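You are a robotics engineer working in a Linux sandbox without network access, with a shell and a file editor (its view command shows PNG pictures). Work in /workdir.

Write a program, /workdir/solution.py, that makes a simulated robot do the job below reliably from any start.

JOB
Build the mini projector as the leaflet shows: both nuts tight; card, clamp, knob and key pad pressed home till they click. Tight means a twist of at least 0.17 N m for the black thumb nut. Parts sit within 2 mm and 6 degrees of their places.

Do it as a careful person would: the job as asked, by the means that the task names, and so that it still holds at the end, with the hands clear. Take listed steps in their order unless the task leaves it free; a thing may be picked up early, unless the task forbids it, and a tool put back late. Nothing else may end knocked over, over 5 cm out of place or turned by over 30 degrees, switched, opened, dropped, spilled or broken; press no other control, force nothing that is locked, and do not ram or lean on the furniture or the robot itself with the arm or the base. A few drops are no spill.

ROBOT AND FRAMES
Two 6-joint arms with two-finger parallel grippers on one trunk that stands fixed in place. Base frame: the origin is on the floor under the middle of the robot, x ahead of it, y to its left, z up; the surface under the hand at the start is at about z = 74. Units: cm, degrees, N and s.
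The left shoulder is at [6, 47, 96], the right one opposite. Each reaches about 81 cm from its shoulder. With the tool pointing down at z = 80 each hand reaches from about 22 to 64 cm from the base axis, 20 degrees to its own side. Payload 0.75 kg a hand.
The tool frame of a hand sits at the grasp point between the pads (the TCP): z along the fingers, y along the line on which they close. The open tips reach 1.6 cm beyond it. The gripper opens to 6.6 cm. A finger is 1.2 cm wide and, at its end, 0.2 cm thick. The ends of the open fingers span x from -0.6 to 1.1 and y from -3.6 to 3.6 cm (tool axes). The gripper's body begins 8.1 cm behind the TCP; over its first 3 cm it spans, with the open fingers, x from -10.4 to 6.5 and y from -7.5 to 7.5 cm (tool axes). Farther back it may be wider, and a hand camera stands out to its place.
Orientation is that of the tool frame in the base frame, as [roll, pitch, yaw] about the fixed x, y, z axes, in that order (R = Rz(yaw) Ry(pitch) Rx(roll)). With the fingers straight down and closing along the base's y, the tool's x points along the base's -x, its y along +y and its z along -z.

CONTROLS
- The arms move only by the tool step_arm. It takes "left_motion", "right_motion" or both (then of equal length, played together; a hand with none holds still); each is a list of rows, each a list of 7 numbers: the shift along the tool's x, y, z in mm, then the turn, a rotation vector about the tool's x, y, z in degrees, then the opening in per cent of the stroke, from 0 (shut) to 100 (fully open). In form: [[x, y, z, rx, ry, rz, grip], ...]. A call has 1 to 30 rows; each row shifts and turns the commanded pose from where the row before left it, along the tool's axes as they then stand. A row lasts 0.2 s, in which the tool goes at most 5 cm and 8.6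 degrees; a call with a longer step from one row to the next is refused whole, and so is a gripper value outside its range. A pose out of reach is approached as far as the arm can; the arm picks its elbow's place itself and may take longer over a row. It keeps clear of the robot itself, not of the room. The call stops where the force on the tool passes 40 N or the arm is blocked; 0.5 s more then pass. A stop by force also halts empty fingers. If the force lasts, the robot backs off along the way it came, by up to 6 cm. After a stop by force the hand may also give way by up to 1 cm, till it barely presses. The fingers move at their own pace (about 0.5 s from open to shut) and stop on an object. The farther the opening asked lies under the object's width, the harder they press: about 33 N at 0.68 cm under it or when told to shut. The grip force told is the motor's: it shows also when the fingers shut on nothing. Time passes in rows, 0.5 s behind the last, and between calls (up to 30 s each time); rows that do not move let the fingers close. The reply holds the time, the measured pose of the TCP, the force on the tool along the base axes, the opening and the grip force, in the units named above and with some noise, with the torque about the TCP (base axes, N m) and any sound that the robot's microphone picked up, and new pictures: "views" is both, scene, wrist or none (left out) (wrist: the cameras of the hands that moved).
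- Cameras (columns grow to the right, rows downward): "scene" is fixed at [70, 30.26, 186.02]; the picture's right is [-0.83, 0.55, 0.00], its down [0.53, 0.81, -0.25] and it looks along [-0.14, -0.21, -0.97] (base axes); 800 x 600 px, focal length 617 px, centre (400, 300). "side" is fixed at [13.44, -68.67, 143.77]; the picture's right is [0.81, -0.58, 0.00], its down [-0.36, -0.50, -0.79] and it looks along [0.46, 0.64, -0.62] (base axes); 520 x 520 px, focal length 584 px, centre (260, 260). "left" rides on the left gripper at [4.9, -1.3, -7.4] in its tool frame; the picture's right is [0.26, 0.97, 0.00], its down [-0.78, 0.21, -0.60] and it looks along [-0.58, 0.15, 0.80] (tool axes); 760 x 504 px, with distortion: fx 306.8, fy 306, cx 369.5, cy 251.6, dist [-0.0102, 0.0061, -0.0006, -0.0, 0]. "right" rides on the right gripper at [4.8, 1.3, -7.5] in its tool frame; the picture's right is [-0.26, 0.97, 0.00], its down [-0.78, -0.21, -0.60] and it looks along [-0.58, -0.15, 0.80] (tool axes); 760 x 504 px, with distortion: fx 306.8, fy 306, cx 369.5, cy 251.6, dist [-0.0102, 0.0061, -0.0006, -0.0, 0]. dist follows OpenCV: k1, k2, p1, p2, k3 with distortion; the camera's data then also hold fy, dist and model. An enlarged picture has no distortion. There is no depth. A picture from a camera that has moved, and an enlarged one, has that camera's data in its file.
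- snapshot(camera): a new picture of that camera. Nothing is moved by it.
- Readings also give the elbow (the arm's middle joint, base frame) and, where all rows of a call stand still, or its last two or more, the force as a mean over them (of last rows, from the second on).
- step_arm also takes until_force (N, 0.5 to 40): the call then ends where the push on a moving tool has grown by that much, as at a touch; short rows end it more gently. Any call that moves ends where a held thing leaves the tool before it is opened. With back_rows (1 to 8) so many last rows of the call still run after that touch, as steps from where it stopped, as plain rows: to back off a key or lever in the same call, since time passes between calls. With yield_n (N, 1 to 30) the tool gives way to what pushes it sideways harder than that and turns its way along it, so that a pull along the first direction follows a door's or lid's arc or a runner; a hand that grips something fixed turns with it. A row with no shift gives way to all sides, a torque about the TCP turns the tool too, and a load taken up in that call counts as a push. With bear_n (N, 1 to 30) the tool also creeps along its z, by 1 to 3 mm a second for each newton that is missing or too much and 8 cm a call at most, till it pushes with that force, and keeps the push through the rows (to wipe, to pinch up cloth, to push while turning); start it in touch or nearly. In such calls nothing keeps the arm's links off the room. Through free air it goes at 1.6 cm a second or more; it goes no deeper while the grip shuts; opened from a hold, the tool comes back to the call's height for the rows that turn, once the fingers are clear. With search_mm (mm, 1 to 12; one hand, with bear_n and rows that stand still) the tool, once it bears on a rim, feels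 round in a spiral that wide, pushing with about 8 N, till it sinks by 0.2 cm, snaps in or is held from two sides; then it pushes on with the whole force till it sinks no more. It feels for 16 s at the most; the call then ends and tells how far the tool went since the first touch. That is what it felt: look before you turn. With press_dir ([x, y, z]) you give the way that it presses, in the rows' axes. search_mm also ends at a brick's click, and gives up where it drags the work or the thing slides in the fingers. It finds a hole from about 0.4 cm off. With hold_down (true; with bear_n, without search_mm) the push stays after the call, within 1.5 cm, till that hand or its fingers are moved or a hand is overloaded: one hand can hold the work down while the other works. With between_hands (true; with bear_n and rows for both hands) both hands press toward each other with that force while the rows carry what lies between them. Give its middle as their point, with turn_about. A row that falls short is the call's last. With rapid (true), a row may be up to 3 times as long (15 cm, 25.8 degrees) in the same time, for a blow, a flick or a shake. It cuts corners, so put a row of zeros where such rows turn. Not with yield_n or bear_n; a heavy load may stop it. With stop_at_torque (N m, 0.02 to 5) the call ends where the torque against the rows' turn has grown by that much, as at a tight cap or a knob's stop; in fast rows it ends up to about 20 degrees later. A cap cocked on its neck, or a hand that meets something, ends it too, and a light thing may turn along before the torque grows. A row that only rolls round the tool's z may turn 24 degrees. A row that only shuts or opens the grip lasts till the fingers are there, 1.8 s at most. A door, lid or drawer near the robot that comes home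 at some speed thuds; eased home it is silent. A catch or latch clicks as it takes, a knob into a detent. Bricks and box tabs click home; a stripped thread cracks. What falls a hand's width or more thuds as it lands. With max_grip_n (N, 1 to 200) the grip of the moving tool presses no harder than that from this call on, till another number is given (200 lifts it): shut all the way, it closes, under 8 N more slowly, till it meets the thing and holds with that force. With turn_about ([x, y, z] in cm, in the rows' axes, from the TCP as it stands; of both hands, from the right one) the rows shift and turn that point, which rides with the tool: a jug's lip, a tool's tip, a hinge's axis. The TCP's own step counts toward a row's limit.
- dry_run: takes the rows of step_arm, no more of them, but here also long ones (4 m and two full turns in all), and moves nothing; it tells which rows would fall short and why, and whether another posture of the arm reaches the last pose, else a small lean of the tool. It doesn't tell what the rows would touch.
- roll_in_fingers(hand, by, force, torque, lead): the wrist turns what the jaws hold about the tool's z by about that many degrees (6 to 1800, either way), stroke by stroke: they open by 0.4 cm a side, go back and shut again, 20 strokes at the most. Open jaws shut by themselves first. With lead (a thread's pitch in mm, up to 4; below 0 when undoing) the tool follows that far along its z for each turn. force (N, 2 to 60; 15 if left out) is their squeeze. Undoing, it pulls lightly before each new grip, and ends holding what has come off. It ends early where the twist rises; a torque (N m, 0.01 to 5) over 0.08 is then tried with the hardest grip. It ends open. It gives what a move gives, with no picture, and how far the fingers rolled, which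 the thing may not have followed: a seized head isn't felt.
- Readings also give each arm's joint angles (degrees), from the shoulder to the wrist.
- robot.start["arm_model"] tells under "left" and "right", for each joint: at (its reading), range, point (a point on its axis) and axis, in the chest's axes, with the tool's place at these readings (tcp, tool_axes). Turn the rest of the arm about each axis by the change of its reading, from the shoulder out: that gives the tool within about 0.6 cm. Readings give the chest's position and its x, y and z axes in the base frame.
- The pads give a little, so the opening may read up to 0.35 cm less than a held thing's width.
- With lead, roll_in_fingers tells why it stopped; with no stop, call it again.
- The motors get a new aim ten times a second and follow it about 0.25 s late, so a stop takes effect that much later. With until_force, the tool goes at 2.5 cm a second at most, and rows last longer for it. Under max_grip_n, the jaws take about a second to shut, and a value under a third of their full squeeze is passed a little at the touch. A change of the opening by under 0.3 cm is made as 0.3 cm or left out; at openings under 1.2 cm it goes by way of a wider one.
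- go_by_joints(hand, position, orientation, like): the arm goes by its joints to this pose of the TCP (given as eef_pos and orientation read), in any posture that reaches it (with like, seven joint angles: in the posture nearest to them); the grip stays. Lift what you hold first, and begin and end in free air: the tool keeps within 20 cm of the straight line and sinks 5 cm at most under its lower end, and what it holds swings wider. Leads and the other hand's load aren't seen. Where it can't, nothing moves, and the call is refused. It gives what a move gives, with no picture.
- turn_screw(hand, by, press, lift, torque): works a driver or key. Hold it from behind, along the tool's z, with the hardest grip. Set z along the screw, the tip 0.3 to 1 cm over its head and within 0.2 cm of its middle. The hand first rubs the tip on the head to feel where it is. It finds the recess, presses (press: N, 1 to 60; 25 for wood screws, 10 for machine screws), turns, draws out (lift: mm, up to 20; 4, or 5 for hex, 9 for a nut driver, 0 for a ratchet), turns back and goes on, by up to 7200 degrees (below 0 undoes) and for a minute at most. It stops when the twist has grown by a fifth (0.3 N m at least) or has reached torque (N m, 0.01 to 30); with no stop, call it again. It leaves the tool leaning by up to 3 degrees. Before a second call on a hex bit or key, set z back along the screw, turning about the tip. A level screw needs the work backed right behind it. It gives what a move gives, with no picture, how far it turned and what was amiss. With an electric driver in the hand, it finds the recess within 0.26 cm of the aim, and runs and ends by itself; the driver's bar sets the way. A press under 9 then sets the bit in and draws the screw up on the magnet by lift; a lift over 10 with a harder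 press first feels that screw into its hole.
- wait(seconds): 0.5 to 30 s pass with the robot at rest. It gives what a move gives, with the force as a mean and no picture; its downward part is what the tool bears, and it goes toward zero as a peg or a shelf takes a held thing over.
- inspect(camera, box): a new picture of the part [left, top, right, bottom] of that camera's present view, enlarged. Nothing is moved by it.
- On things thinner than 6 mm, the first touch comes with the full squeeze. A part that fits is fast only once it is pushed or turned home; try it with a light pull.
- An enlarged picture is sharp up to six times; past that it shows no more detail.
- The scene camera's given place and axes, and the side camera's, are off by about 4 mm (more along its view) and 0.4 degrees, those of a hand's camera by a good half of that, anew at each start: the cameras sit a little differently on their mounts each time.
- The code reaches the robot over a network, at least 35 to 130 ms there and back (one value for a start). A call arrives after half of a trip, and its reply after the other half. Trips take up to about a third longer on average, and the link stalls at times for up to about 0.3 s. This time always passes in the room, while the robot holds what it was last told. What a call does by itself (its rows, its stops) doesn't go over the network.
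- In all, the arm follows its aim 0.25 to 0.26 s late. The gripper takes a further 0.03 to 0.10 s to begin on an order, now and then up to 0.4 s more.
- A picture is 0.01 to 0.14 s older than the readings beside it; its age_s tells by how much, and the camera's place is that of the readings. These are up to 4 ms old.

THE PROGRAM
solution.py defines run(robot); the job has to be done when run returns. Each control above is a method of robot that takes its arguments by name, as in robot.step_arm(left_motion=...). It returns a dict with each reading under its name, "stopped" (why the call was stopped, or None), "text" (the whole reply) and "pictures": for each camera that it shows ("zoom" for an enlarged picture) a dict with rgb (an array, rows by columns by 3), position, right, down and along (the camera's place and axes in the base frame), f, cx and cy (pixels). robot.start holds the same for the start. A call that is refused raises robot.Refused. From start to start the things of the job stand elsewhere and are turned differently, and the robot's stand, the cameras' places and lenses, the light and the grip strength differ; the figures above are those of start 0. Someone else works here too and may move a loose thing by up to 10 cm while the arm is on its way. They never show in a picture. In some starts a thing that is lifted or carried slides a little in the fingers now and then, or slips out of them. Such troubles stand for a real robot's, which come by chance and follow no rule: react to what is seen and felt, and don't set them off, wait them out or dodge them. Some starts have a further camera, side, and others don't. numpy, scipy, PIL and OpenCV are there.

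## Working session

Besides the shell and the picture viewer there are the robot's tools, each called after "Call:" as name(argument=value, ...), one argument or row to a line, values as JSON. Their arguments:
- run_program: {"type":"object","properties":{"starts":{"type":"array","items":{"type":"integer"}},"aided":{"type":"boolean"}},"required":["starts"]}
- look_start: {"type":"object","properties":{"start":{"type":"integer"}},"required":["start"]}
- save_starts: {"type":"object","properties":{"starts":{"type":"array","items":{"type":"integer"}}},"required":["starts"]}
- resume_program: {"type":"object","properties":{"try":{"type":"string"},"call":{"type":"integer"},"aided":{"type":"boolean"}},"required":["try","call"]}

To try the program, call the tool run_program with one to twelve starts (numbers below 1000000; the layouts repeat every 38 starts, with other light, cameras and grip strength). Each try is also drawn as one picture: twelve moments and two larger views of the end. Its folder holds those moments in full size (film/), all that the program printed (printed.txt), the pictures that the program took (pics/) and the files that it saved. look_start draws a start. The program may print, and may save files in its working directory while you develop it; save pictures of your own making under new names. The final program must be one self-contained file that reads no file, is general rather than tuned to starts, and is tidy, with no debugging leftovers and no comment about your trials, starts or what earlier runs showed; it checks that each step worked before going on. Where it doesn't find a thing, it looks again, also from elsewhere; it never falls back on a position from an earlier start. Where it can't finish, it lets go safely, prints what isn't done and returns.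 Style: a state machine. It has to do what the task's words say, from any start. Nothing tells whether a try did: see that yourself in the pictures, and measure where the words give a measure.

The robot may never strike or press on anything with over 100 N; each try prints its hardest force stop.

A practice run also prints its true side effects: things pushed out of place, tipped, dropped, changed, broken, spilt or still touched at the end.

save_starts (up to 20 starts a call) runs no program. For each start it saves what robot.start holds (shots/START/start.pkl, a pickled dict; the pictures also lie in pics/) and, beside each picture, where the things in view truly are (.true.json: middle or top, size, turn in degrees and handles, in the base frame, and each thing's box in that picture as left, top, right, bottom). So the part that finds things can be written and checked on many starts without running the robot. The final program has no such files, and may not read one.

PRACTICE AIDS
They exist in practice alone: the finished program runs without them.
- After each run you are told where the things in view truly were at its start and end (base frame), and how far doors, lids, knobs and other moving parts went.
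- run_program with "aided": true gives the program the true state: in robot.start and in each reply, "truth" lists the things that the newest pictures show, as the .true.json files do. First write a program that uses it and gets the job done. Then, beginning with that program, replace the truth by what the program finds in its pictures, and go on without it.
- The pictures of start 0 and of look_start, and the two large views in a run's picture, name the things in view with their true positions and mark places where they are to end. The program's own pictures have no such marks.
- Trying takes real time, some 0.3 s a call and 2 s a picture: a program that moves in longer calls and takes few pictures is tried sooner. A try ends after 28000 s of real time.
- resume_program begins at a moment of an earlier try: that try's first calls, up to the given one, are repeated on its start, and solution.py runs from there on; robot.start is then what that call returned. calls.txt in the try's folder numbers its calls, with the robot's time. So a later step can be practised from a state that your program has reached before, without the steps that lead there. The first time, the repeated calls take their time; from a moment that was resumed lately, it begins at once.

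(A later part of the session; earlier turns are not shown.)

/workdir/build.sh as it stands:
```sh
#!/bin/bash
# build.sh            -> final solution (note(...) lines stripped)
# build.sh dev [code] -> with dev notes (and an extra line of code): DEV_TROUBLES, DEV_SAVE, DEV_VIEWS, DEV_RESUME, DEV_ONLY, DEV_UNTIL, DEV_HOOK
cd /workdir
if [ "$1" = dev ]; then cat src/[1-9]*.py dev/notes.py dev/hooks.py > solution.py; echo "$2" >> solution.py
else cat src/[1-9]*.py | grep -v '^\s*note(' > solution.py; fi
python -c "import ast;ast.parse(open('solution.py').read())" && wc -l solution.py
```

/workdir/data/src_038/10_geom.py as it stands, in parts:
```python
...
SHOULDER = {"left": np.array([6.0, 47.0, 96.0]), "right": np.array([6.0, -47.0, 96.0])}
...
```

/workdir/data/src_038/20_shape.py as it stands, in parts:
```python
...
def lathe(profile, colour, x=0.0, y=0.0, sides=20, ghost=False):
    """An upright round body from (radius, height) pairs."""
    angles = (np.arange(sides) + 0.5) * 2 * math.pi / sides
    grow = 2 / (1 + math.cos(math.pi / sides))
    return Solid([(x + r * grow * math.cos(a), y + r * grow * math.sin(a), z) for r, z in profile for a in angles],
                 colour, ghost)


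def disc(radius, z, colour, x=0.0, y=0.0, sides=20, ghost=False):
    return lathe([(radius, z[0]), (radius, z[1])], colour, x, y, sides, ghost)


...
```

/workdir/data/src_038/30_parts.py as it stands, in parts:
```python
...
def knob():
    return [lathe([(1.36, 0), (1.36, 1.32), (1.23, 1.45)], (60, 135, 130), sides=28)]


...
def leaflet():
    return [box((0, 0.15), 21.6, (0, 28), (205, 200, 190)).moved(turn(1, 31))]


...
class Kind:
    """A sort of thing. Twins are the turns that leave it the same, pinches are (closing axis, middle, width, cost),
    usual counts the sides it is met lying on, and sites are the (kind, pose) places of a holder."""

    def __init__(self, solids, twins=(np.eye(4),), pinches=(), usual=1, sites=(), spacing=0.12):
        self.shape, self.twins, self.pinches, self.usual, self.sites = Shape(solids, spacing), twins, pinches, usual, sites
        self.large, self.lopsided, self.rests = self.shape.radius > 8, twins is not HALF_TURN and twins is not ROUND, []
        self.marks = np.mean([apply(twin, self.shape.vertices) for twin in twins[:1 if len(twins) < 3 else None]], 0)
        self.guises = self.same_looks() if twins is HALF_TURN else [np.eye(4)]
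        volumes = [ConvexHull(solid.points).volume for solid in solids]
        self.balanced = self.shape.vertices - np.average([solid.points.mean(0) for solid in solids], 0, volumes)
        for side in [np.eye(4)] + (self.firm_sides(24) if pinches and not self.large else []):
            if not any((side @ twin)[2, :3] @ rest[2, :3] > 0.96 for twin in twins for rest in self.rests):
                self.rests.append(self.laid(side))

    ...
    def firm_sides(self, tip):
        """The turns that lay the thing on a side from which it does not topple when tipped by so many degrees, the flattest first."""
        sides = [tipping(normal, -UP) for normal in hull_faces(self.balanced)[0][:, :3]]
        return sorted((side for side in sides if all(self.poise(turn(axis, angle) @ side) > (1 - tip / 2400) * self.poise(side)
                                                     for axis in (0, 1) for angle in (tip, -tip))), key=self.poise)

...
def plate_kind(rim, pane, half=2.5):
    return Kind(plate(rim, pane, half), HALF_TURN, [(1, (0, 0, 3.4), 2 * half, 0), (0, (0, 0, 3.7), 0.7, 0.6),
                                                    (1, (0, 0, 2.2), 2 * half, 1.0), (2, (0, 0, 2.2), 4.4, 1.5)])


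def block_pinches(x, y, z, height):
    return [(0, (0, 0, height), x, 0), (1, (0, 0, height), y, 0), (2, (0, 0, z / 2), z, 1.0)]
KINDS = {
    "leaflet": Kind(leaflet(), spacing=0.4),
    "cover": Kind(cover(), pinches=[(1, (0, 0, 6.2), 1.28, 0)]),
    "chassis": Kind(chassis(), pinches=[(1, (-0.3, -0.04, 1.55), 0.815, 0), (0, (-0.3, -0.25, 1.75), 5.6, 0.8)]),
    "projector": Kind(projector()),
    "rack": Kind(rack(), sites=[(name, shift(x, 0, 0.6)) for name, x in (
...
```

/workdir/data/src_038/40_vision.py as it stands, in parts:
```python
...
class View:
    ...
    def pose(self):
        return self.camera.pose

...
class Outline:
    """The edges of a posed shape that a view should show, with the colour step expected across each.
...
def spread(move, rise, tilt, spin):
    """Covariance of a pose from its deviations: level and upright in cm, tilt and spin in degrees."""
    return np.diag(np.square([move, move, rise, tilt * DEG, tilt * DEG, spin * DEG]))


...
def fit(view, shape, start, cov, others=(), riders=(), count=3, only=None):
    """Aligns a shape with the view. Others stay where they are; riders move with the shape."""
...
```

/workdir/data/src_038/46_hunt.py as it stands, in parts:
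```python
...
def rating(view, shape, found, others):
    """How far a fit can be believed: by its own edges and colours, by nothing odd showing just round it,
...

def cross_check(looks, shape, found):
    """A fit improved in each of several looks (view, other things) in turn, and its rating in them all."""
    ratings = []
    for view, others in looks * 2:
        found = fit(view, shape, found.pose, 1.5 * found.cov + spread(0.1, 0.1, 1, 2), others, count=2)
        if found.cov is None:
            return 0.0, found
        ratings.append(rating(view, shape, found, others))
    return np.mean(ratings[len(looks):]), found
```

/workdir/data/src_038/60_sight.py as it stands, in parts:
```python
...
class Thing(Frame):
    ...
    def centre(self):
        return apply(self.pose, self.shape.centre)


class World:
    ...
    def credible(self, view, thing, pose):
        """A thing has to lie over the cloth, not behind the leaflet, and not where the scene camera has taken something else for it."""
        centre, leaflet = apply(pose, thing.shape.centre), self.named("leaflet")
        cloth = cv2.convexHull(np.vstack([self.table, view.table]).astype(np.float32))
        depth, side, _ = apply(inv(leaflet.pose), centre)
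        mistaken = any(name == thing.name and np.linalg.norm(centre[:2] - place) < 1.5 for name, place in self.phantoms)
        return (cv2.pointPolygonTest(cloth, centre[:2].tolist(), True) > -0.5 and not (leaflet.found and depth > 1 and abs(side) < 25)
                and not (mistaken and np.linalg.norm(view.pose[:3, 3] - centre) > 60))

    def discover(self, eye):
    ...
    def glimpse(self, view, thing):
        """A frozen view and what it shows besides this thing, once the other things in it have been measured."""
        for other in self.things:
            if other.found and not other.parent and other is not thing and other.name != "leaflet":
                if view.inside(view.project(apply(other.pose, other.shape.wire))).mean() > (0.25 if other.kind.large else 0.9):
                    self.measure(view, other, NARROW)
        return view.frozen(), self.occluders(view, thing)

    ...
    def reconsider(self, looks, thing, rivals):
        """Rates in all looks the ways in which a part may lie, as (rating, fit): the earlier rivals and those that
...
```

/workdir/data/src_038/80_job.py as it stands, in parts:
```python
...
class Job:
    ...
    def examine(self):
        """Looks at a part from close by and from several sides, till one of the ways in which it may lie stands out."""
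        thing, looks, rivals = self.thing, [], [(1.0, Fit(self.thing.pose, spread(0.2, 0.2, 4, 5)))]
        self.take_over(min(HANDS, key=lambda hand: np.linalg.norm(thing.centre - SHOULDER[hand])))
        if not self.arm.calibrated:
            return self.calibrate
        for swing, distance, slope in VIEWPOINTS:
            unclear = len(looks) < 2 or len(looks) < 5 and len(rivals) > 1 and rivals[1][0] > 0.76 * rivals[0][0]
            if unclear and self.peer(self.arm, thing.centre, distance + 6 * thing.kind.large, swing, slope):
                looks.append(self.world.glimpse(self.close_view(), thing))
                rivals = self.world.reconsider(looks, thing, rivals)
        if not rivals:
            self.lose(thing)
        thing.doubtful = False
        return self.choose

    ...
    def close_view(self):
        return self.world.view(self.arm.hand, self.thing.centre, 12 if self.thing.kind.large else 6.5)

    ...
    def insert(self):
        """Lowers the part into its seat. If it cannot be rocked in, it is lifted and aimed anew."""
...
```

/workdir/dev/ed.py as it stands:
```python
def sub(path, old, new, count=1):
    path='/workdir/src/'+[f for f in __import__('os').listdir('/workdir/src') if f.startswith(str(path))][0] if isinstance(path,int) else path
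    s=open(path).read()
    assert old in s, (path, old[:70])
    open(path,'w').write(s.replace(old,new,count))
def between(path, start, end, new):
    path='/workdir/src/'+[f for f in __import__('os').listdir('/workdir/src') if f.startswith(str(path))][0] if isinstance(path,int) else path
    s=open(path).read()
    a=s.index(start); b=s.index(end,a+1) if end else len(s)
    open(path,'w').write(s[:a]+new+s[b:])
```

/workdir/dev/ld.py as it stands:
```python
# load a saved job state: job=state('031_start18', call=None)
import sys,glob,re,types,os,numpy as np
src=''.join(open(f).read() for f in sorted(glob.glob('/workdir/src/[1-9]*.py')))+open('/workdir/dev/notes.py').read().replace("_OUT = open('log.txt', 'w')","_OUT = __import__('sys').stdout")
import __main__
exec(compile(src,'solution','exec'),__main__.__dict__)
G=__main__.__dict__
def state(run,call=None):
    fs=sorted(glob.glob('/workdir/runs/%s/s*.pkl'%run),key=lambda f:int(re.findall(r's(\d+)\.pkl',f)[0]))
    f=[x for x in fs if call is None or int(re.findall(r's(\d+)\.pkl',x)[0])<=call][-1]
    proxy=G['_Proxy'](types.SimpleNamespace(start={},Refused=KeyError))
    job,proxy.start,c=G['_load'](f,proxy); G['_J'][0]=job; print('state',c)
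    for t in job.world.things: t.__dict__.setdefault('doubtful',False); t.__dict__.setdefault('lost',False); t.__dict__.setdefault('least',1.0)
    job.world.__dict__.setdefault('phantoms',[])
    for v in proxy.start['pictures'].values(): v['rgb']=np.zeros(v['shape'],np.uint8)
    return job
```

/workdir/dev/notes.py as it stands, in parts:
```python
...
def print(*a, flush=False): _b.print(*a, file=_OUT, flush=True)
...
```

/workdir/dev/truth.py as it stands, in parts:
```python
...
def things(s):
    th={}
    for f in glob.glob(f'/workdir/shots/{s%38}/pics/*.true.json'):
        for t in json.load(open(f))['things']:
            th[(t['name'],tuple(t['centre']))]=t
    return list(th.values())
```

```bash
cd /workdir/dev; export OMP_NUM_THREADS=1 OPENBLAS_NUM_THREADS=1; python - <<'E'
from ed import *
sub(30,'''    return [lathe([(1.36, 0), (1.36, 1.32), (1.23, 1.45)], (60, 135, 130), sides=28)]''',
'''    return [lathe([(1.36, 0.005), (1.36, 1.32), (1.23, 1.45)], (60, 135, 130), sides=28), disc(0.36, (0, 0.005), (25, 60, 58), sides=16)]''')
sub(30,'''    usual counts the sides it is met lying on, and sites are the (kind, pose) places of a holder."""

    def __init__(self, solids, twins=(np.eye(4),), pinches=(), usual=1, sites=(), spacing=0.12):''',
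'''    usual counts the sides it is met lying on, and sites are the (kind, pose) places of a holder.
    Its rests are the sides on which it can be tipped by so many degrees."""

    def __init__(self, solids, twins=(np.eye(4),), pinches=(), usual=1, sites=(), spacing=0.12, tip=24):''')
sub(30,'self.firm_sides(24) if','self.firm_sides(tip) if')
sub(30,'''(2, (0, 0, 2.2), 4.4, 1.5)])


def block''','''(2, (0, 0, 2.2), 4.4, 1.5)], tip=12)


def block''')
between(46,'def cross_check',None,'''def cross_check(looks, shape, found):
    """A fit improved in each of several looks (view, other things) in turn, and its rating in them all."""
    ratings = []
    for view, others in looks * 2:
        tried = fit(view, shape, found.pose, 1.5 * found.cov + spread(0.1, 0.1, 1, 2), others, count=2)
        found = found if tried.cov is None else tried
        ratings.append(rating(view, shape, found, others) if found is tried else 0.0)
    return np.mean(ratings[len(looks):]), found


def in_sight(view, others, shape, pose):
    """Whether a fair part of a shape shows past the other things."""
    return len(Outline(view, shape, pose, others, 3000).uv) > 0.35 * len(Outline(view, shape, pose, [], 3000).uv)
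''')
sub(80,'''                looks.append(self.world.glimpse(self.close_view(), thing))
                rivals = self.world.reconsider(looks, thing, rivals)
        if not rivals:''','''                look = self.world.glimpse(self.close_view(), thing)
                if in_sight(*look, thing.shape, thing.pose):
                    looks.append(look)
                    rivals = self.world.reconsider(looks, thing, rivals)
        if not rivals or thing.lost and not looks:''')
sub(60,'''        return (cv2.pointPolygonTest(cloth, centre[:2].tolist(), True) > -0.5 and not (leaflet.found and depth > 1 and abs(side) < 25)
                and not (mistaken and np.linalg.norm(view.pose[:3, 3] - centre) > 60))''',
'''        return (cv2.pointPolygonTest(cloth, centre[:2].tolist(), True) > -0.5 and not (leaflet.found and depth > 1 and abs(side) < 25)
                and min(np.linalg.norm((centre - shoulder)[:2]) for shoulder in SHOULDER.values()) < 82
                and not (mistaken and np.linalg.norm(view.pose[:3, 3] - centre) > 60))''')
sub(60,'''"""A thing has to lie over the cloth, not behind the leaflet, and not where the scene camera has taken something else for it."""''',
'''"""A part has to lie over the cloth within reach, not behind the leaflet, and not where the scene camera
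        has taken something else for it."""''')
E
grep -n "SHOULDER =" ../src/10_geom.py; sed -n '/^class Outline/,/^def /p' ../src/40_vision.py; python - <<'E'
from ld import *
for n in ('mirror','white plate','knob'): print(n,[r[2,:3].round(2).tolist() for r in KINDS[n].rests])
import pickle,json,glob
sys.path.insert(0,'.')
from truth import things
far=[]
for s in range(38):
    for x in (things(s).values() if isinstance(things(s),dict) else things(s)):
        c=np.array(x['centre']); far.append((round(min(np.linalg.norm((c-sh)[:2]) for sh in SHOULDER.values()),1),x['name'],s))
print([f for f in sorted(far)[::-1] if 'leaflet' not in f[1]][:12])
E
python t_stuck.py 038_start18:570 2>&1 | cut -c1-200 | head -3
```

```text
112:SHOULDER = {"left": np.array([6.0, 47.0, 96.0]), "right": np.array([6.0, -47.0, 96.0])}
class Outline:
    """The edges of a posed shape that a view should show, with the colour step expected across each.
    Where the hue changes, lightness is trusted less."""

    def __init__(self, view, shape, pose, others, limit, side=1.3, only=None):
        T = inv(view.pose) @ pose
        facing = ((inv(T)[:3, 3] - shape.samples)[:, None] * shape.normals).sum(2) > 0
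        local = apply(T, shape.samples)
        uv = view.pixels(local)
        wanted = np.where(shape.smooth, facing[:, 0] != facing[:, 1], facing.any(1))
        if only is not None:
            wanted &= only(shape.samples)
        index = np.flatnonzero(wanted & (local[:, 2] > 1) & view.inside(uv, 3))
        index = index[thin(len(index), 3 * limit)]
        local, uv = local[index], uv[index]
        run = view.pixels(local + 0.01 * shape.tangents[index] @ T[:3, :3].T) - uv
        normal = unit(run[:, ::-1] * [1, -1])
        owner, face, _, colour = cast(view, [(shape, pose)] + others, np.vstack([uv - side * normal, uv + side * normal]))
        solid = np.digitize(face, shape.face_start).reshape(2, -1)
        own = (owner == 0).reshape(2, -1) & (solid == np.digitize(shape.links[index, 2], shape.face_start))
        tones = tone(colour).reshape(2, -1, 3)
        trust = np.ones((len(uv), 3), np.float32)
        trust[:, 0] = 1 / np.hypot(1, np.linalg.norm((tones[1] - tones[0])[:, 1:], axis=1) / 0.25)
        step = (tones[1] - tones[0]) * trust
        strength = np.linalg.norm(step, axis=1)
        lengthwise = np.linalg.norm(run, axis=1) * local[:, 2] / view.f > 0.002
        keep = np.flatnonzero(own.any(0) & (strength > 0.1) & lengthwise)
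        keep = keep[thin(len(keep), limit)]
        self.view, self.index, self.uv, self.normal = view, index[keep], uv[keep], normal[keep]
        self.step, self.strength = unit(step[keep]).astype(np.float32), strength[keep]
        self.trust, self.weight = trust[keep, None], np.clip(self.strength / 0.4, 0.3, 1.5)
        self.scale = view.f / local[keep, 2]
        axes = view.pose[:3, :3].T
        slide = (axes[None, :2] - (local[keep, :2] / local[keep, 2:])[:, :, None] * axes[2]) * self.scale[:, None, None]
        lever = (shape.samples[self.index] - shape.centre) @ pose[:3, :3].T
        self.motion = np.concatenate([slide, np.cross(lever[:, None], slide)], 2)

    def response(self, uv, blur):
        """How well the picture shows each edge at its places uv (edges x places x 2), from 0 to 1."""
        reach = self.normal[:, None] * (0.5 + blur)
        seen = (self.view.lookup(uv + reach, blur) - self.view.lookup(uv - reach, blur)) * self.trust
        agree = np.maximum(np.einsum("nkc,nc->nk", seen, self.step), 0)
        agree *= agree ** 2 / (np.einsum("nkc,nkc->nk", seen, seen) + 1e-6)
        return agree ** 2 / (agree ** 2 + (0.03 + 0.2 * self.strength[:, None]) ** 2), agree


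def thin(count, limit):
mirror [[0.0, 0.0, 1.0], [1.0, 0.0, 0.0], [0.0, 0.0, -1.0], [0.0, 1.0, 0.0]]
white plate [[0.0, 0.0, 1.0], [1.0, 0.0, 0.0], [0.0, 0.0, -1.0], [0.0, 1.0, 0.0]]
knob [[0.0, 0.0, 1.0], [0.0, 0.0, -1.0], [0.0, 1.0, 0.0]]
[(np.float64(73.9), 'projector lens', 25), (np.float64(73.3), 'projector lens', 13), (np.float64(72.6), 'green main board', 7), (np.float64(72.4), 'projector lens', 6), (np.float64(72.3), 'yellow lens clamp', 7), (np.float64(72.1), 'speaker', 17), (np.float64(71.6), 'projector lens', 18), (np.float64(71.2), 'green main board', 13), (np.float64(69.6), 'black thumb nut', 5), (np.float64(69.5), 'cooling fan', 14), (np.float64(68.9), 'finned lamp block', 18), (np.float64(68.4), 'cooling fan', 30)]
state 570
0.6 s
   plan mirror left w0.7 lean0->(37,22)0 + left w0.7 lean52->(40,-0)38
```

```bash
cd /workdir; ./build.sh dev "DEV_TROUBLES=12; DEV_SAVE=1; DEV_VIEWS=1; DEV_CALLS=60"
```

```text
2981 solution.py
```

Call:
run_program(
  starts=[1],
  aided=true,
)

```text
start 1: the program ran to its end; ended at 100 s after 63 calls; force stops 0; side effects: pj nut0 is still touched; picture: runs/039_start1/film.png
truly, at the start (base frame, cm): projector chassis middle [31.9, 19.1, 77.5], turned -86.0 degrees; finned lamp block middle [59.6, 47.8, 76.2], turned 2.0 degrees; reflector funnel middle [32.0, 58.1, 76.2], turned 31.0 degrees; grooved lens plate middle [40.5, 52.4, 76.8], turned -85.0 degrees; orange heat filter middle [41.2, 44.4, 76.8], turned -85.0 degrees; blue picture panel middle [40.2, 56.4, 76.8], turned -85.0 degrees; grooved lens plate middle [41.5, 40.4, 76.8], turned -85.0 degrees; green framed mirror middle [40.9, 48.4, 76.8], turned -85.0 degrees; cooling fan middle [47.4, 19.0, 76.0], turned -84.0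 degrees; green main board middle [52.0, 6.2, 75.0], turned -17.0 degrees; speaker middle [47.7, 29.9, 75.1], turned -27.0 degrees; projector lens middle [21.8, 0.9, 75.8], turned 134.0 degrees; white projector cover middle [49.2, -12.0, 77.4], turned 93.0 degrees; red driver card middle [31.5, 40.7, 75.8], turned -101.0 degrees; yellow lens clamp middle [21.0, 16.7, 74.6], turned 89.0 degrees; black thumb nut middle [20.1, 8.7, 74.6], turned -101.0 degrees
truly, at the end (base frame, cm): projector chassis middle [31.9, 19.1, 77.5], turned -86.0 degrees; finned lamp block middle [59.6, 47.8, 76.2], turned 2.0 degrees; reflector funnel middle [32.0, 58.1, 76.2], turned 31.0 degrees; grooved lens plate middle [40.5, 52.4, 76.8], turned -85.0 degrees; orange heat filter middle [41.2, 44.4, 76.8], turned -85.0 degrees; blue picture panel middle [40.2, 56.4, 76.8], turned -85.0 degrees; grooved lens plate middle [41.5, 40.4, 76.8], turned -85.0 degrees; green framed mirror middle [40.9, 48.4, 76.8], turned -85.0 degrees; cooling fan middle [47.4, 19.0, 76.0], turned -84.0 degrees; green main board middle [52.0, 6.2, 75.0], turned -17.0 degrees; speaker middle [47.7, 29.9, 75.1], turned -27.0 degrees; projector lens middle [21.8, 0.9, 75.8], turned 134.0 degrees; white projector cover middle [49.2, -12.0, 77.4], turned 93.0 degrees; red driver card middle [31.5, 40.7, 75.8], turned -101.0 degrees; yellow lens clamp middle [52.7, 24.0, 74.6], turned 151.0 degrees; black thumb nut middle [20.1, 8.8, 74.6], turned -101.0 degrees
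```

```bash
cd /workdir; ./build.sh dev "DEV_TROUBLES=14; DEV_SAVE=1; DEV_VIEWS=1"; rm -rf data/src_040; cp -r src data/src_040; df -h /workdir | tail -1; du -sh runs
```

```text
2981 solution.py
/dev/vda        252G   16G   67G  19% /
12G	runs
```

Call:
run_program(
  starts=[76,77,78,79,80,81,82,83,84,85,86,87],
  aided=true,
)

```text
start 76: the program ran to its end; ended at 1167 s after 720 calls; force stops 0; side effects: none; picture: runs/040_start76/film.png
truly, at the start (base frame, cm): projector chassis middle [43.1, 10.3, 77.5], turned -88.0 degrees; finned lamp block middle [39.1, 45.8, 76.2], turned 37.0 degrees; reflector funnel middle [41.0, 38.9, 76.2], turned 87.0 degrees; grooved lens plate middle [53.0, 46.0, 76.8], turned -90.0 degrees; orange heat filter middle [53.0, 38.0, 76.8], turned -90.0 degrees; blue picture panel middle [53.0, 50.0, 76.8], turned -90.0 degrees; grooved lens plate middle [53.0, 34.0, 76.8], turned -90.0 degrees; green framed mirror middle [53.0, 42.0, 76.8], turned -90.0 degrees; cooling fan middle [68.6, 35.2, 76.0], turned -115.0 degrees; green main board middle [56.5, 22.0, 75.0], turned -63.0 degrees; speaker middle [61.6, 50.3, 75.1], turned 159.0 degrees; projector lens middle [31.6, -11.0, 75.8], turned -60.0 degrees; white projector cover middle [65.0, -24.5, 77.4], turned 35.0 degrees; red driver card middle [28.4, 28.3, 75.8], turned -84.0 degrees; yellow lens clamp middle [38.2, -22.7, 74.6], turned 59.0 degrees; black thumb nut middle [27.4, -19.7, 74.6], turned 54.0 degrees
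truly, at the end (base frame, cm): projector chassis middle [35.8, 8.0, 77.5], turned -151.0 degrees; finned lamp block middle [43.7, 9.6, 77.0], turned -151.0 degrees; reflector funnel middle [41.1, 8.2, 77.0], turned -151.0 degrees; grooved lens plate middle [39.0, 7.1, 77.0], turned -151.0 degrees; orange heat filter middle [37.8, 6.5, 77.0], turned -151.0 degrees; blue picture panel middle [36.6, 5.8, 77.0], turned -151.0 degrees; grooved lens plate middle [35.3, 5.1, 77.0], turned -151.0 degrees; green framed mirror middle [31.8, 3.1, 77.0], turned -106.0 degrees; cooling fan middle [40.0, 14.1, 76.8], turned 29.0 degrees; speaker middle [32.9, 10.5, 75.9], turned -151.0 degrees; projector lens middle [28.5, 9.4, 77.4], turned -151.0 degrees; white projector cover middle [35.7, 8.1, 79.0], turned -151.0 degrees; red driver card middle [37.5, 11.8, 76.8], turned -151.0 degrees; yellow lens clamp middle [29.7, 7.1, 77.2], turned -151.0 degrees; black thumb nut middle [30.9, -0.3, 80.6], turned 173.0 degrees; black thumb nut middle [40.7, 16.5, 80.6], turned -16.0 degrees

start 77: the program ran to its end; ended at 1213 s after 759 calls; force stops 0; side effects: none; picture: runs/040_start77/film.png
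truly, at the start (base frame, cm): projector chassis middle [31.9, 19.1, 77.5], turned -86.0 degrees; finned lamp block middle [59.6, 47.9, 76.2], turned 2.0 degrees; reflector funnel middle [32.0, 58.2, 76.2], turned 31.0 degrees; grooved lens plate middle [40.5, 52.4, 76.8], turned -85.0 degrees; orange heat filter middle [41.2, 44.4, 76.8], turned -85.0 degrees; blue picture panel middle [40.2, 56.4, 76.8], turned -85.0 degrees; grooved lens plate middle [41.5, 40.4, 76.8], turned -85.0 degrees; green framed mirror middle [40.9, 48.4, 76.8], turned -85.0 degrees; cooling fan middle [47.4, 19.0, 76.0], turned -84.0 degrees; green main board middle [52.0, 6.2, 75.0], turned -17.0 degrees; speaker middle [47.7, 29.9, 75.1], turned -27.0 degrees; projector lens middle [21.8, 0.9, 75.8], turned 134.0 degrees; white projector cover middle [49.2, -12.0, 77.4], turned 93.0 degrees; red driver card middle [31.5, 40.7, 75.8], turned -101.0 degrees; yellow lens clamp middle [21.0, 16.7, 74.6], turned 89.0 degrees; black thumb nut middle [20.1, 8.7, 74.6], turned -101.0 degrees
truly, at the end (base frame, cm): projector chassis middle [31.4, 19.6, 77.5], turned -83.0 degrees; finned lamp block middle [32.9, 27.5, 77.0], turned -83.0 degrees; reflector funnel middle [33.3, 24.5, 77.0], turned -83.0 degrees; grooved lens plate middle [33.5, 22.2, 77.0], turned -83.0 degrees; orange heat filter middle [33.7, 20.8, 77.0], turned -83.0 degrees; blue picture panel middle [33.8, 19.4, 77.0], turned -83.0 degrees; grooved lens plate middle [34.0, 18.0, 77.0], turned -83.0 degrees; green framed mirror middle [34.5, 14.1, 77.0], turned -38.0 degrees; cooling fan middle [27.4, 25.7, 76.8], turned 97.0 degrees; green main board middle [27.6, 22.0, 76.3], turned -84.0 degrees; speaker middle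 [28.1, 17.9, 75.9], turned -83.0 degrees; projector lens middle [27.5, 13.3, 77.4], turned -83.0 degrees; white projector cover middle [31.4, 19.6, 79.0], turned -83.0 degrees; red driver card middle [28.7, 22.5, 76.8], turned 96.0 degrees; black thumb nut middle [25.5, 27.3, 80.6], turned 141.0 degrees; black thumb nut middle [37.4, 11.9, 80.6], turned 137.0 degrees

start 78: the program ran to its end; ended at 1373 s after 823 calls; force stops 0; side effects: none; picture: runs/040_start78/film.png
truly, at the start (base frame, cm): projector chassis middle [44.9, 6.0, 77.5], turned -93.0 degrees; finned lamp block middle [69.0, 46.1, 76.2], turned 95.0 degrees; reflector funnel middle [30.2, 8.5, 76.2], turned -177.0 degrees; grooved lens plate middle [50.5, 41.3, 76.8], turned -95.0 degrees; orange heat filter middle [49.9, 33.3, 76.8], turned -95.0 degrees; blue picture panel middle [50.9, 45.3, 76.8], turned -95.0 degrees; grooved lens plate middle [49.5, 29.4, 76.8], turned -95.0 degrees; green framed mirror middle [50.2, 37.3, 76.8], turned -95.0 degrees; cooling fan middle [32.6, 2.5, 76.0], turned -59.0 degrees; green main board middle [32.8, 46.9, 75.0], turned -56.0 degrees; speaker middle [38.4, 31.7, 75.1], turned 70.0 degrees; projector lens middle [61.5, 13.3, 75.8], turned 78.0 degrees; white projector cover middle [56.8, -33.0, 77.4], turned -20.0 degrees; red driver card middle [35.1, 24.4, 75.8], turned -87.0 degrees; yellow lens clamp middle [56.6, -3.7, 74.6], turned -93.0 degrees; black thumb nut middle [32.6, -3.2, 74.6], turned -150.0 degrees
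truly, at the end (base frame, cm): projector chassis middle [31.4, 10.3, 77.5], turned -95.0 degrees; finned lamp block middle [34.4, 17.7, 77.0], turned -95.0 degrees; reflector funnel middle [34.2, 14.9, 77.0], turned -95.0 degrees; grooved lens plate middle [34.0, 12.5, 77.0], turned -96.0 degrees; orange heat filter middle [33.8, 11.1, 77.0], turned -95.0 degrees; blue picture panel middle [33.7, 9.7, 77.0], turned -95.0 degrees; grooved lens plate middle [33.6, 8.3, 77.0], turned -95.0 degrees; green framed mirror middle [33.3, 4.3, 77.0], turned -50.0 degrees; cooling fan middle [28.7, 17.2, 76.8], turned 85.0 degrees; green main board middle [28.1, 13.5, 76.3], turned -95.0 degrees; speaker middle [27.8, 9.3, 75.9], turned -95.0 degrees; projector lens middle [26.2, 5.0, 77.4], turned -95.0 degrees; white projector cover middle [31.4, 10.3, 79.0], turned -95.0 degrees; red driver card middle [29.3, 13.8, 76.8], turned 84.0 degrees; yellow lens clamp middle [28.8, 4.7, 77.2], turned 84.0 degrees; black thumb nut middle [35.6, 1.6, 80.6], turned 85.0 degrees

start 79: the program ran to its end; ended at 1095 s after 698 calls; force stops 0; side effects: none; picture: runs/040_start79/film.png
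truly, at the start (base frame, cm): projector chassis middle [40.0, 13.0, 77.5], turned -90.0 degrees; finned lamp block middle [30.2, 39.0, 76.2], turned 110.0 degrees; reflector funnel middle [51.9, 22.8, 76.2], turned -88.0 degrees; grooved lens plate middle [47.2, 46.4, 76.8], turned -90.0 degrees; orange heat filter middle [47.1, 38.4, 76.8], turned -90.0 degrees; blue picture panel middle [47.2, 50.4, 76.8], turned -90.0 degrees; grooved lens plate middle [47.1, 34.4, 76.8], turned -90.0 degrees; green framed mirror middle [47.2, 42.4, 76.8], turned -90.0 degrees; cooling fan middle [55.9, 45.1, 76.0], turned -89.0 degrees; green main board middle [31.4, 30.4, 75.0], turned 98.0 degrees; speaker middle [28.3, 18.0, 75.1], turned -9.0 degrees; projector lens middle [52.9, 12.0, 75.8], turned -76.0 degrees; white projector cover middle [47.3, -21.4, 77.4], turned 151.0 degrees; red driver card middle [24.7, 30.6, 75.8], turned -110.0 degrees; yellow lens clamp middle [25.0, 9.2, 74.6], turned -76.0 degrees; black thumb nut middle [50.9, -2.2, 74.6], turned -64.0 degrees
truly, at the end (base frame, cm): projector chassis middle [38.6, 13.3, 77.5], turned -92.0 degrees; finned lamp block middle [41.3, 20.9, 77.0], turned -92.0 degrees; reflector funnel middle [41.2, 17.9, 77.0], turned -93.0 degrees; grooved lens plate middle [41.1, 15.6, 77.0], turned -93.0 degrees; orange heat filter middle [41.0, 14.2, 77.0], turned -93.0 degrees; blue picture panel middle [41.0, 12.8, 77.0], turned -93.0 degrees; grooved lens plate middle [40.9, 11.4, 77.0], turned -93.0 degrees; green framed mirror middle [40.8, 7.4, 77.0], turned -47.0 degrees; cooling fan middle [35.6, 20.1, 76.8], turned 88.0 degrees; green main board middle [35.2, 16.3, 76.3], turned -92.0 degrees; speaker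 middle [35.1, 12.1, 75.9], turned 88.0 degrees; projector lens middle [33.7, 7.8, 77.4], turned -92.0 degrees; white projector cover middle [38.6, 13.4, 79.0], turned -93.0 degrees; red driver card middle [36.3, 16.7, 76.8], turned -93.0 degrees; yellow lens clamp middle [36.2, 7.6, 77.2], turned 87.0 degrees; black thumb nut middle [34.0, 21.9, 80.6], turned -23.0 degrees

start 80: the program ran to its end; ended at 1081 s after 702 calls; force stops 0; side effects: none; picture: runs/040_start80/film.png
truly, at the start (base frame, cm): projector chassis middle [48.7, 4.2, 77.5], turned -162.0 degrees; finned lamp block middle [47.2, 17.6, 76.2], turned -145.0 degrees; reflector funnel middle [37.8, 34.7, 76.2], turned -50.0 degrees; grooved lens plate middle [46.2, 40.3, 76.8], turned -88.0 degrees; orange heat filter middle [46.5, 32.3, 76.8], turned -88.0 degrees; blue picture panel middle [46.1, 44.3, 76.8], turned -88.0 degrees; grooved lens plate middle [46.6, 28.3, 76.8], turned -88.0 degrees; green framed mirror middle [46.4, 36.3, 76.8], turned -88.0 degrees; cooling fan middle [31.6, 43.6, 76.0], turned 172.0 degrees; green main board middle [62.6, 26.6, 75.0], turned -178.0 degrees; speaker middle [40.6, 17.1, 75.1], turned -171.0 degrees; projector lens middle [30.6, -14.3, 75.9], turned -143.0 degrees; white projector cover middle [51.5, -29.4, 77.4], turned 167.0 degrees; red driver card middle [32.1, 26.9, 75.8], turned -69.0 degrees; yellow lens clamp middle [49.4, -11.4, 74.6], turned 72.0 degrees; black thumb nut middle [60.1, -16.3, 74.6], turned -21.0 degrees
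truly, at the end (base frame, cm): projector chassis middle [30.7, 3.8, 77.5], turned -149.0 degrees; finned lamp block middle [38.5, 5.6, 77.0], turned -149.0 degrees; reflector funnel middle [36.0, 4.2, 77.0], turned -149.0 degrees; grooved lens plate middle [34.0, 3.0, 77.0], turned -149.0 degrees; orange heat filter middle [32.8, 2.2, 77.0], turned -149.0 degrees; blue picture panel middle [31.6, 1.5, 77.0], turned -149.0 degrees; grooved lens plate middle [30.4, 0.8, 77.0], turned -149.0 degrees; green framed mirror middle [27.0, -1.3, 77.0], turned -104.0 degrees; cooling fan middle [34.7, 10.0, 76.8], turned 31.0 degrees; green main board middle [31.4, 8.3, 76.3], turned -149.0 degrees; speaker middle [27.8, 6.1, 75.9], turned -149.0 degrees; projector lens middle [23.4, 4.8, 77.4], turned -149.0 degrees; white projector cover middle [30.7, 3.8, 79.0], turned -149.0 degrees; red driver card middle [32.3, 7.5, 76.8], turned 30.0 degrees; yellow lens clamp middle [24.6, 2.6, 77.2], turned -149.0 degrees; black thumb nut middle [35.3, 12.4, 80.6], turned 57.0 degrees

start 81: the program ran to its end; ended at 1251 s after 736 calls; force stops 0; side effects: none; picture: runs/040_start81/film.png
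truly, at the start (base frame, cm): projector chassis middle [44.6, 11.3, 77.5], turned 85.0 degrees; finned lamp block middle [39.8, 28.6, 76.2], turned 104.0 degrees; reflector funnel middle [52.8, 53.0, 76.2], turned 70.0 degrees; grooved lens plate middle [48.0, 41.0, 76.8], turned -90.0 degrees; orange heat filter middle [48.0, 33.0, 76.8], turned -90.0 degrees; blue picture panel middle [48.0, 45.0, 76.8], turned -90.0 degrees; grooved lens plate middle [48.0, 29.0, 76.8], turned -90.0 degrees; green framed mirror middle [48.0, 37.0, 76.8], turned -90.0 degrees; cooling fan middle [54.2, -6.9, 76.0], turned -43.0 degrees; green main board middle [56.8, 21.4, 75.0], turned 75.0 degrees; speaker middle [40.0, 50.5, 75.1], turned 68.0 degrees; projector lens middle [29.5, 6.8, 75.8], turned -100.0 degrees; white projector cover middle [54.4, -30.3, 77.4], turned 87.0 degrees; red driver card middle [23.6, 25.0, 75.8], turned -121.0 degrees; yellow lens clamp middle [58.2, -14.2, 74.6], turned 67.0 degrees; black thumb nut middle [57.5, -0.2, 74.6], turned 139.0 degrees
truly, at the end (base frame, cm): projector chassis middle [33.9, 2.2, 77.5], turned 4.0 degrees; finned lamp block middle [26.0, 4.1, 77.0], turned 4.0 degrees; reflector funnel middle [29.0, 4.3, 77.0], turned 4.0 degrees; grooved lens plate middle [31.3, 4.4, 77.0], turned 4.0 degrees; orange heat filter middle [32.7, 4.5, 77.0], turned 4.0 degrees; blue picture panel middle [34.1, 4.7, 77.0], turned 4.0 degrees; grooved lens plate middle [35.5, 4.7, 77.0], turned 4.0 degrees; green framed mirror middle [39.5, 5.0, 77.0], turned 49.0 degrees; cooling fan middle [27.5, -1.6, 76.8], turned 4.0 degrees; green main board middle [31.2, -1.5, 76.3], turned 4.0 degrees; speaker middle [35.4, -1.2, 75.9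], turned -176.0 degrees; projector lens middle [40.0, -2.0, 77.4], turned 4.0 degrees; white projector cover middle [33.8, 2.2, 79.0], turned 4.0 degrees; yellow lens clamp middle [39.8, 0.5, 77.2], turned -176.0 degrees; black thumb nut middle [41.8, 7.8, 80.6], turned 1.0 degrees; black thumb nut middle [25.8, -3.4, 80.6], turned 17.0 degrees

start 82: the program ran to its end; ended at 1244 s after 772 calls; force stops 0; side effects: none; picture: runs/040_start82/film.png
truly, at the start (base frame, cm): projector chassis middle [51.4, 0.2, 77.5], turned -89.0 degrees; finned lamp block middle [50.8, 30.3, 76.2], turned -99.0 degrees; reflector funnel middle [33.8, 33.9, 76.2], turned -128.0 degrees; grooved lens plate middle [64.0, 34.3, 76.8], turned -89.0 degrees; orange heat filter middle [64.1, 26.3, 76.8], turned -89.0 degrees; blue picture panel middle [63.9, 38.3, 76.8], turned -89.0 degrees; grooved lens plate middle [64.2, 22.3, 76.8], turned -89.0 degrees; green framed mirror middle [64.0, 30.3, 76.8], turned -89.0 degrees; cooling fan middle [42.7, 25.5, 76.0], turned -96.0 degrees; green main board middle [33.2, 6.5, 75.0], turned 106.0 degrees; speaker middle [44.7, 48.4, 75.1], turned -114.0 degrees; projector lens middle [63.7, 3.3, 75.8], turned 1.0 degrees; white projector cover middle [62.3, -27.1, 77.4], turned -74.0 degrees; red driver card middle [33.6, 21.1, 75.8], turned -107.0 degrees; yellow lens clamp middle [38.3, -4.6, 74.6], turned -143.0 degrees; black thumb nut middle [60.3, -13.3, 74.6], turned 89.0 degrees
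truly, at the end (base frame, cm): projector chassis middle [35.9, 3.7, 77.5], turned -92.0 degrees; finned lamp block middle [38.6, 11.3, 77.0], turned -92.0 degrees; reflector funnel middle [38.4, 8.4, 77.0], turned -92.0 degrees; grooved lens plate middle [38.4, 6.0, 77.0], turned -92.0 degrees; orange heat filter middle [38.3, 4.6, 77.0], turned -92.0 degrees; blue picture panel middle [38.3, 3.2, 77.0], turned -92.0 degrees; grooved lens plate middle [38.2, 1.8, 77.0], turned -92.0 degrees; green framed mirror middle [38.0, -2.2, 77.0], turned 133.0 degrees; cooling fan middle [32.8, 10.5, 76.8], turned 88.0 degrees; green main board middle [32.5, 6.8, 76.3], turned -92.0 degrees; speaker middle [32.3, 2.6, 75.9], turned 88.0 degrees; projector lens middle [31.0, -1.9, 77.4], turned -93.0 degrees; white projector cover middle [35.8, 3.7, 79.0], turned -92.0 degrees; red driver card middle [33.6, 7.1, 76.8], turned 88.0 degrees; yellow lens clamp middle [33.5, -2.0, 77.2], turned 88.0 degrees; black thumb nut middle [31.2, 12.3, 80.6], turned -168.0 degrees

start 83: the program ran to its end; ended at 1681 s after 991 calls; force stops 0; side effects: none; picture: runs/040_start83/film.png
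truly, at the start (base frame, cm): projector chassis middle [53.7, 12.5, 77.5], turned -1.0 degrees; finned lamp block middle [35.7, 15.5, 76.2], turned 61.0 degrees; reflector funnel middle [39.2, 40.7, 76.2], turned -81.0 degrees; grooved lens plate middle [61.5, 39.4, 76.8], turned -106.0 degrees; orange heat filter middle [59.3, 31.8, 76.8], turned -106.0 degrees; blue picture panel middle [62.7, 43.3, 76.8], turned -106.0 degrees; grooved lens plate middle [58.1, 27.9, 76.8], turned -106.0 degrees; green framed mirror middle [60.4, 35.6, 76.8], turned -106.0 degrees; cooling fan middle [46.6, 57.1, 76.0], turned -99.0 degrees; green main board middle [69.6, 11.9, 75.0], turned 61.0 degrees; speaker middle [39.9, 51.6, 75.1], turned -67.0 degrees; projector lens middle [48.2, -21.5, 75.8], turned -141.0 degrees; white projector cover middle [65.1, -32.2, 77.4], turned 163.0 degrees; red driver card middle [46.1, 28.9, 75.8], turned -89.0 degrees; yellow lens clamp middle [61.9, -1.2, 74.6], turned -121.0 degrees; black thumb nut middle [55.7, 2.1, 74.6], turned 111.0 degrees
truly, at the end (base frame, cm): projector chassis middle [36.5, 5.1, 77.5], turned -93.0 degrees; finned lamp block middle [39.2, 12.6, 77.0], turned -93.0 degrees; reflector funnel middle [39.1, 9.7, 77.0], turned -93.0 degrees; grooved lens plate middle [38.8, 3.1, 77.0], turned 87.0 degrees; orange heat filter middle [38.9, 5.9, 77.0], turned -93.0 degrees; blue picture panel middle [38.8, 4.5, 77.0], turned 87.0 degrees; grooved lens plate middle [39.0, 7.3, 77.0], turned 87.0 degrees; green framed mirror middle [38.6, -0.9, 77.0], turned 132.0 degrees; cooling fan middle [33.5, 11.8, 76.8], turned 87.0 degrees; green main board middle [33.1, 8.1, 76.3], turned -93.0 degrees; speaker middle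 [32.9, 3.9, 75.9], turned 87.0 degrees; projector lens middle [31.6, -0.6, 77.4], turned -93.0 degrees; white projector cover middle [36.5, 5.1, 79.0], turned -93.0 degrees; red driver card middle [34.3, 8.5, 76.8], turned 86.0 degrees; yellow lens clamp middle [34.1, -0.6, 77.2], turned -92.0 degrees; black thumb nut middle [31.9, 13.7, 80.6], turned 24.0 degrees

start 84: the program ran to its end; ended at 1235 s after 749 calls; force stops 0; side effects: none; picture: runs/040_start84/film.png
truly, at the start (base frame, cm): projector chassis middle [47.0, 2.7, 77.5], turned -54.0 degrees; finned lamp block middle [30.9, 50.7, 76.2], turned -28.0 degrees; reflector funnel middle [57.6, 48.9, 76.2], turned 82.0 degrees; grooved lens plate middle [48.6, 34.3, 76.8], turned -66.0 degrees; orange heat filter middle [51.7, 27.0, 76.8], turned -66.0 degrees; blue picture panel middle [47.0, 38.0, 76.8], turned -66.0 degrees; grooved lens plate middle [53.3, 23.3, 76.8], turned -66.0 degrees; green framed mirror middle [50.2, 30.7, 76.8], turned -66.0 degrees; cooling fan middle [35.4, 39.8, 76.0], turned -106.0 degrees; green main board middle [26.1, 5.0, 75.0], turned -17.0 degrees; speaker middle [36.5, 46.2, 75.1], turned 108.0 degrees; projector lens middle [59.3, -14.7, 75.8], turned -175.0 degrees; white projector cover middle [52.6, -27.8, 77.4], turned 167.0 degrees; red driver card middle [24.8, 13.9, 75.8], turned -111.0 degrees; yellow lens clamp middle [36.4, -29.4, 74.6], turned -21.0 degrees; black thumb nut middle [30.2, -39.6, 74.6], turned -70.0 degrees
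truly, at the end (base frame, cm): projector chassis middle [35.2, 4.2, 77.5], turned -107.0 degrees; finned lamp block middle [39.7, 10.8, 77.0], turned -107.0 degrees; reflector funnel middle [38.9, 8.0, 77.0], turned -107.0 degrees; grooved lens plate middle [38.2, 5.7, 77.0], turned -107.0 degrees; orange heat filter middle [37.8, 4.4, 77.0], turned 73.0 degrees; blue picture panel middle [37.4, 3.1, 77.0], turned 73.0 degrees; grooved lens plate middle [37.0, 1.7, 77.0], turned 73.0 degrees; green framed mirror middle [35.8, -2.1, 77.0], turned -62.0 degrees; cooling fan middle [34.0, 11.5, 76.8], turned 73.0 degrees; green main board middle [32.7, 8.0, 76.3], turned -107.0 degrees; speaker middle [31.5, 3.9, 75.9], turned 73.0 degrees; projector lens middle [29.1, 0.0, 77.4], turned -108.0 degrees; white projector cover middle [35.2, 4.2, 79.0], turned -107.0 degrees; red driver card middle [33.9, 8.0, 76.9], turned 73.0 degrees; yellow lens clamp middle [31.5, -0.8, 77.2], turned 73.0 degrees; black thumb nut middle [37.6, -5.2, 80.6], turned -57.0 degrees

start 85: the program ran to its end; ended at 1086 s after 711 calls; force stops 0; side effects: none; picture: runs/040_start85/film.png
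truly, at the start (base frame, cm): projector chassis middle [47.2, 16.1, 77.5], turned -1.0 degrees; finned lamp block middle [41.3, 27.4, 76.2], turned 118.0 degrees; reflector funnel middle [62.4, 25.0, 76.2], turned -72.0 degrees; grooved lens plate middle [53.0, 46.0, 76.8], turned -90.0 degrees; orange heat filter middle [53.0, 38.0, 76.8], turned -90.0 degrees; blue picture panel middle [53.0, 50.0, 76.8], turned -90.0 degrees; grooved lens plate middle [53.0, 34.0, 76.8], turned -90.0 degrees; green framed mirror middle [53.0, 42.0, 76.8], turned -90.0 degrees; cooling fan middle [57.7, 2.8, 76.0], turned 156.0 degrees; green main board middle [44.3, 35.0, 75.0], turned -47.0 degrees; speaker middle [30.8, 21.9, 75.1], turned 119.0 degrees; projector lens middle [29.0, -2.4, 75.8], turned 26.0 degrees; white projector cover middle [58.2, -17.7, 77.4], turned -81.0 degrees; red driver card middle [33.0, 35.6, 75.8], turned -61.0 degrees; yellow lens clamp middle [28.6, -14.7, 74.6], turned 128.0 degrees; black thumb nut middle [39.6, -27.3, 74.6], turned -75.0 degrees
truly, at the end (base frame, cm): projector chassis middle [36.2, 7.8, 77.5], turned -150.0 degrees; finned lamp block middle [44.1, 9.6, 77.0], turned -150.0 degrees; reflector funnel middle [41.5, 8.2, 77.0], turned -150.0 degrees; grooved lens plate middle [39.5, 6.9, 77.0], turned -150.0 degrees; orange heat filter middle [38.3, 6.3, 77.0], turned -150.0 degrees; blue picture panel middle [37.1, 5.5, 77.0], turned -150.0 degrees; grooved lens plate middle [35.8, 4.8, 77.0], turned -150.0 degrees; green framed mirror middle [32.4, 2.9, 77.0], turned -105.0 degrees; cooling fan middle [40.3, 14.0, 76.8], turned -150.0 degrees; green main board middle [37.0, 12.3, 76.3], turned -150.0 degrees; speaker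 middle [33.4, 10.2, 75.9], turned 30.0 degrees; projector lens middle [28.9, 9.0, 77.4], turned -149.0 degrees; white projector cover middle [36.3, 7.8, 79.0], turned -150.0 degrees; red driver card middle [37.9, 11.6, 76.8], turned 30.0 degrees; yellow lens clamp middle [30.2, 6.8, 77.2], turned -150.0 degrees; black thumb nut middle [31.5, -0.6, 80.6], turned -143.0 degrees

start 86: the program ran to its end; ended at 1271 s after 766 calls; force stops 0; side effects: none; picture: runs/040_start86/film.png
truly, at the start (base frame, cm): projector chassis middle [37.2, 12.6, 77.5], turned 173.0 degrees; finned lamp block middle [52.5, 45.0, 76.2], turned 154.0 degrees; reflector funnel middle [20.6, 45.9, 76.2], turned -20.0 degrees; grooved lens plate middle [43.0, 41.0, 76.8], turned -90.0 degrees; orange heat filter middle [43.0, 33.0, 76.8], turned -90.0 degrees; blue picture panel middle [43.0, 45.0, 76.8], turned -90.0 degrees; grooved lens plate middle [43.0, 29.0, 76.8], turned -90.0 degrees; green framed mirror middle [43.0, 37.0, 76.8], turned -90.0 degrees; cooling fan middle [33.1, 29.9, 76.0], turned 56.0 degrees; green main board middle [27.8, 46.9, 75.0], turned 45.0 degrees; speaker middle [30.8, 38.8, 75.1], turned -174.0 degrees; projector lens middle [35.3, -18.6, 75.8], turned 74.0 degrees; white projector cover middle [51.9, -22.8, 77.4], turned -67.0 degrees; red driver card middle [22.5, 26.4, 75.8], turned -89.0 degrees; yellow lens clamp middle [19.7, 6.1, 74.6], turned 85.0 degrees; black thumb nut middle [24.2, -27.5, 74.6], turned 5.0 degrees
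truly, at the end (base frame, cm): projector chassis middle [32.5, 4.0, 77.5], turned -174.0 degrees; finned lamp block middle [40.4, 2.4, 77.0], turned -174.0 degrees; reflector funnel middle [37.5, 2.2, 77.0], turned -174.0 degrees; grooved lens plate middle [35.1, 1.9, 77.0], turned -174.0 degrees; orange heat filter middle [33.7, 1.7, 77.0], turned -174.0 degrees; blue picture panel middle [32.4, 1.6, 77.0], turned -174.0 degrees; grooved lens plate middle [31.0, 1.4, 77.0], turned -174.0 degrees; green framed mirror middle [27.0, 1.0, 77.0], turned -129.0 degrees; cooling fan middle [38.7, 8.0, 76.8], turned 6.0 degrees; green main board middle [35.0, 7.8, 76.3], turned -174.0 degrees; speaker middle [30.8, 7.3, 75.9], turned 6.0 degrees; projector lens middle [26.2, 8.1, 77.4], turned -174.0 degrees; white projector cover middle [32.5, 4.0, 79.0], turned -174.0 degrees; red driver card middle [35.5, 6.7, 76.8], turned 6.0 degrees; yellow lens clamp middle [26.5, 5.5, 77.2], turned -173.0 degrees; black thumb nut middle [40.3, 9.9, 80.6], turned -174.0 degrees

start 87: the program ran to its end; ended at 1220 s after 747 calls; force stops 0; side effects: none; picture: runs/040_start87/film.png
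truly, at the start (base frame, cm): projector chassis middle [49.8, 12.9, 77.5], turned 1.0 degrees; finned lamp block middle [33.8, 39.2, 76.2], turned -95.0 degrees; reflector funnel middle [28.4, 45.4, 76.2], turned -39.0 degrees; grooved lens plate middle [47.3, 51.0, 76.8], turned -79.0 degrees; orange heat filter middle [48.8, 43.1, 76.8], turned -79.0 degrees; blue picture panel middle [46.5, 54.9, 76.8], turned -79.0 degrees; grooved lens plate middle [49.5, 39.2, 76.8], turned -79.0 degrees; green framed mirror middle [48.0, 47.1, 76.8], turned -79.0 degrees; cooling fan middle [64.2, 28.6, 76.0], turned 11.0 degrees; green main board middle [34.5, 10.0, 75.0], turned -110.0 degrees; speaker middle [37.2, 23.1, 75.1], turned 132.0 degrees; projector lens middle [30.0, 0.3, 75.8], turned -131.0 degrees; white projector cover middle [62.4, -23.9, 77.4], turned -77.0 degrees; red driver card middle [29.6, 29.0, 75.8], turned -67.0 degrees; yellow lens clamp middle [37.0, -16.3, 74.6], turned -107.0 degrees; black thumb nut middle [55.7, -2.6, 74.6], turned -109.0 degrees
truly, at the end (base frame, cm): projector chassis middle [30.4, 8.9, 77.5], turned -96.0 degrees; finned lamp block middle [33.6, 16.2, 77.0], turned -96.0 degrees; reflector funnel middle [33.3, 13.3, 77.0], turned -96.0 degrees; grooved lens plate middle [33.1, 11.0, 77.0], turned -96.0 degrees; orange heat filter middle [32.9, 9.6, 77.0], turned -96.0 degrees; blue picture panel middle [32.8, 8.2, 77.0], turned -96.0 degrees; grooved lens plate middle [32.6, 6.8, 77.0], turned -96.0 degrees; green framed mirror middle [32.2, 2.8, 77.0], turned -51.0 degrees; cooling fan middle [27.8, 15.8, 76.8], turned 84.0 degrees; green main board middle [27.3, 12.1, 76.3], turned -96.0 degrees; speaker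 middle [26.8, 7.9, 75.9], turned -96.0 degrees; projector lens middle [25.2, 3.7, 77.4], turned -98.0 degrees; white projector cover middle [30.4, 8.9, 79.0], turned -96.0 degrees; red driver card middle [28.4, 12.4, 76.9], turned 83.0 degrees; yellow lens clamp middle [27.7, 3.3, 77.2], turned 84.0 degrees; black thumb nut middle [26.4, 17.8, 80.6], turned -128.0 degrees
```

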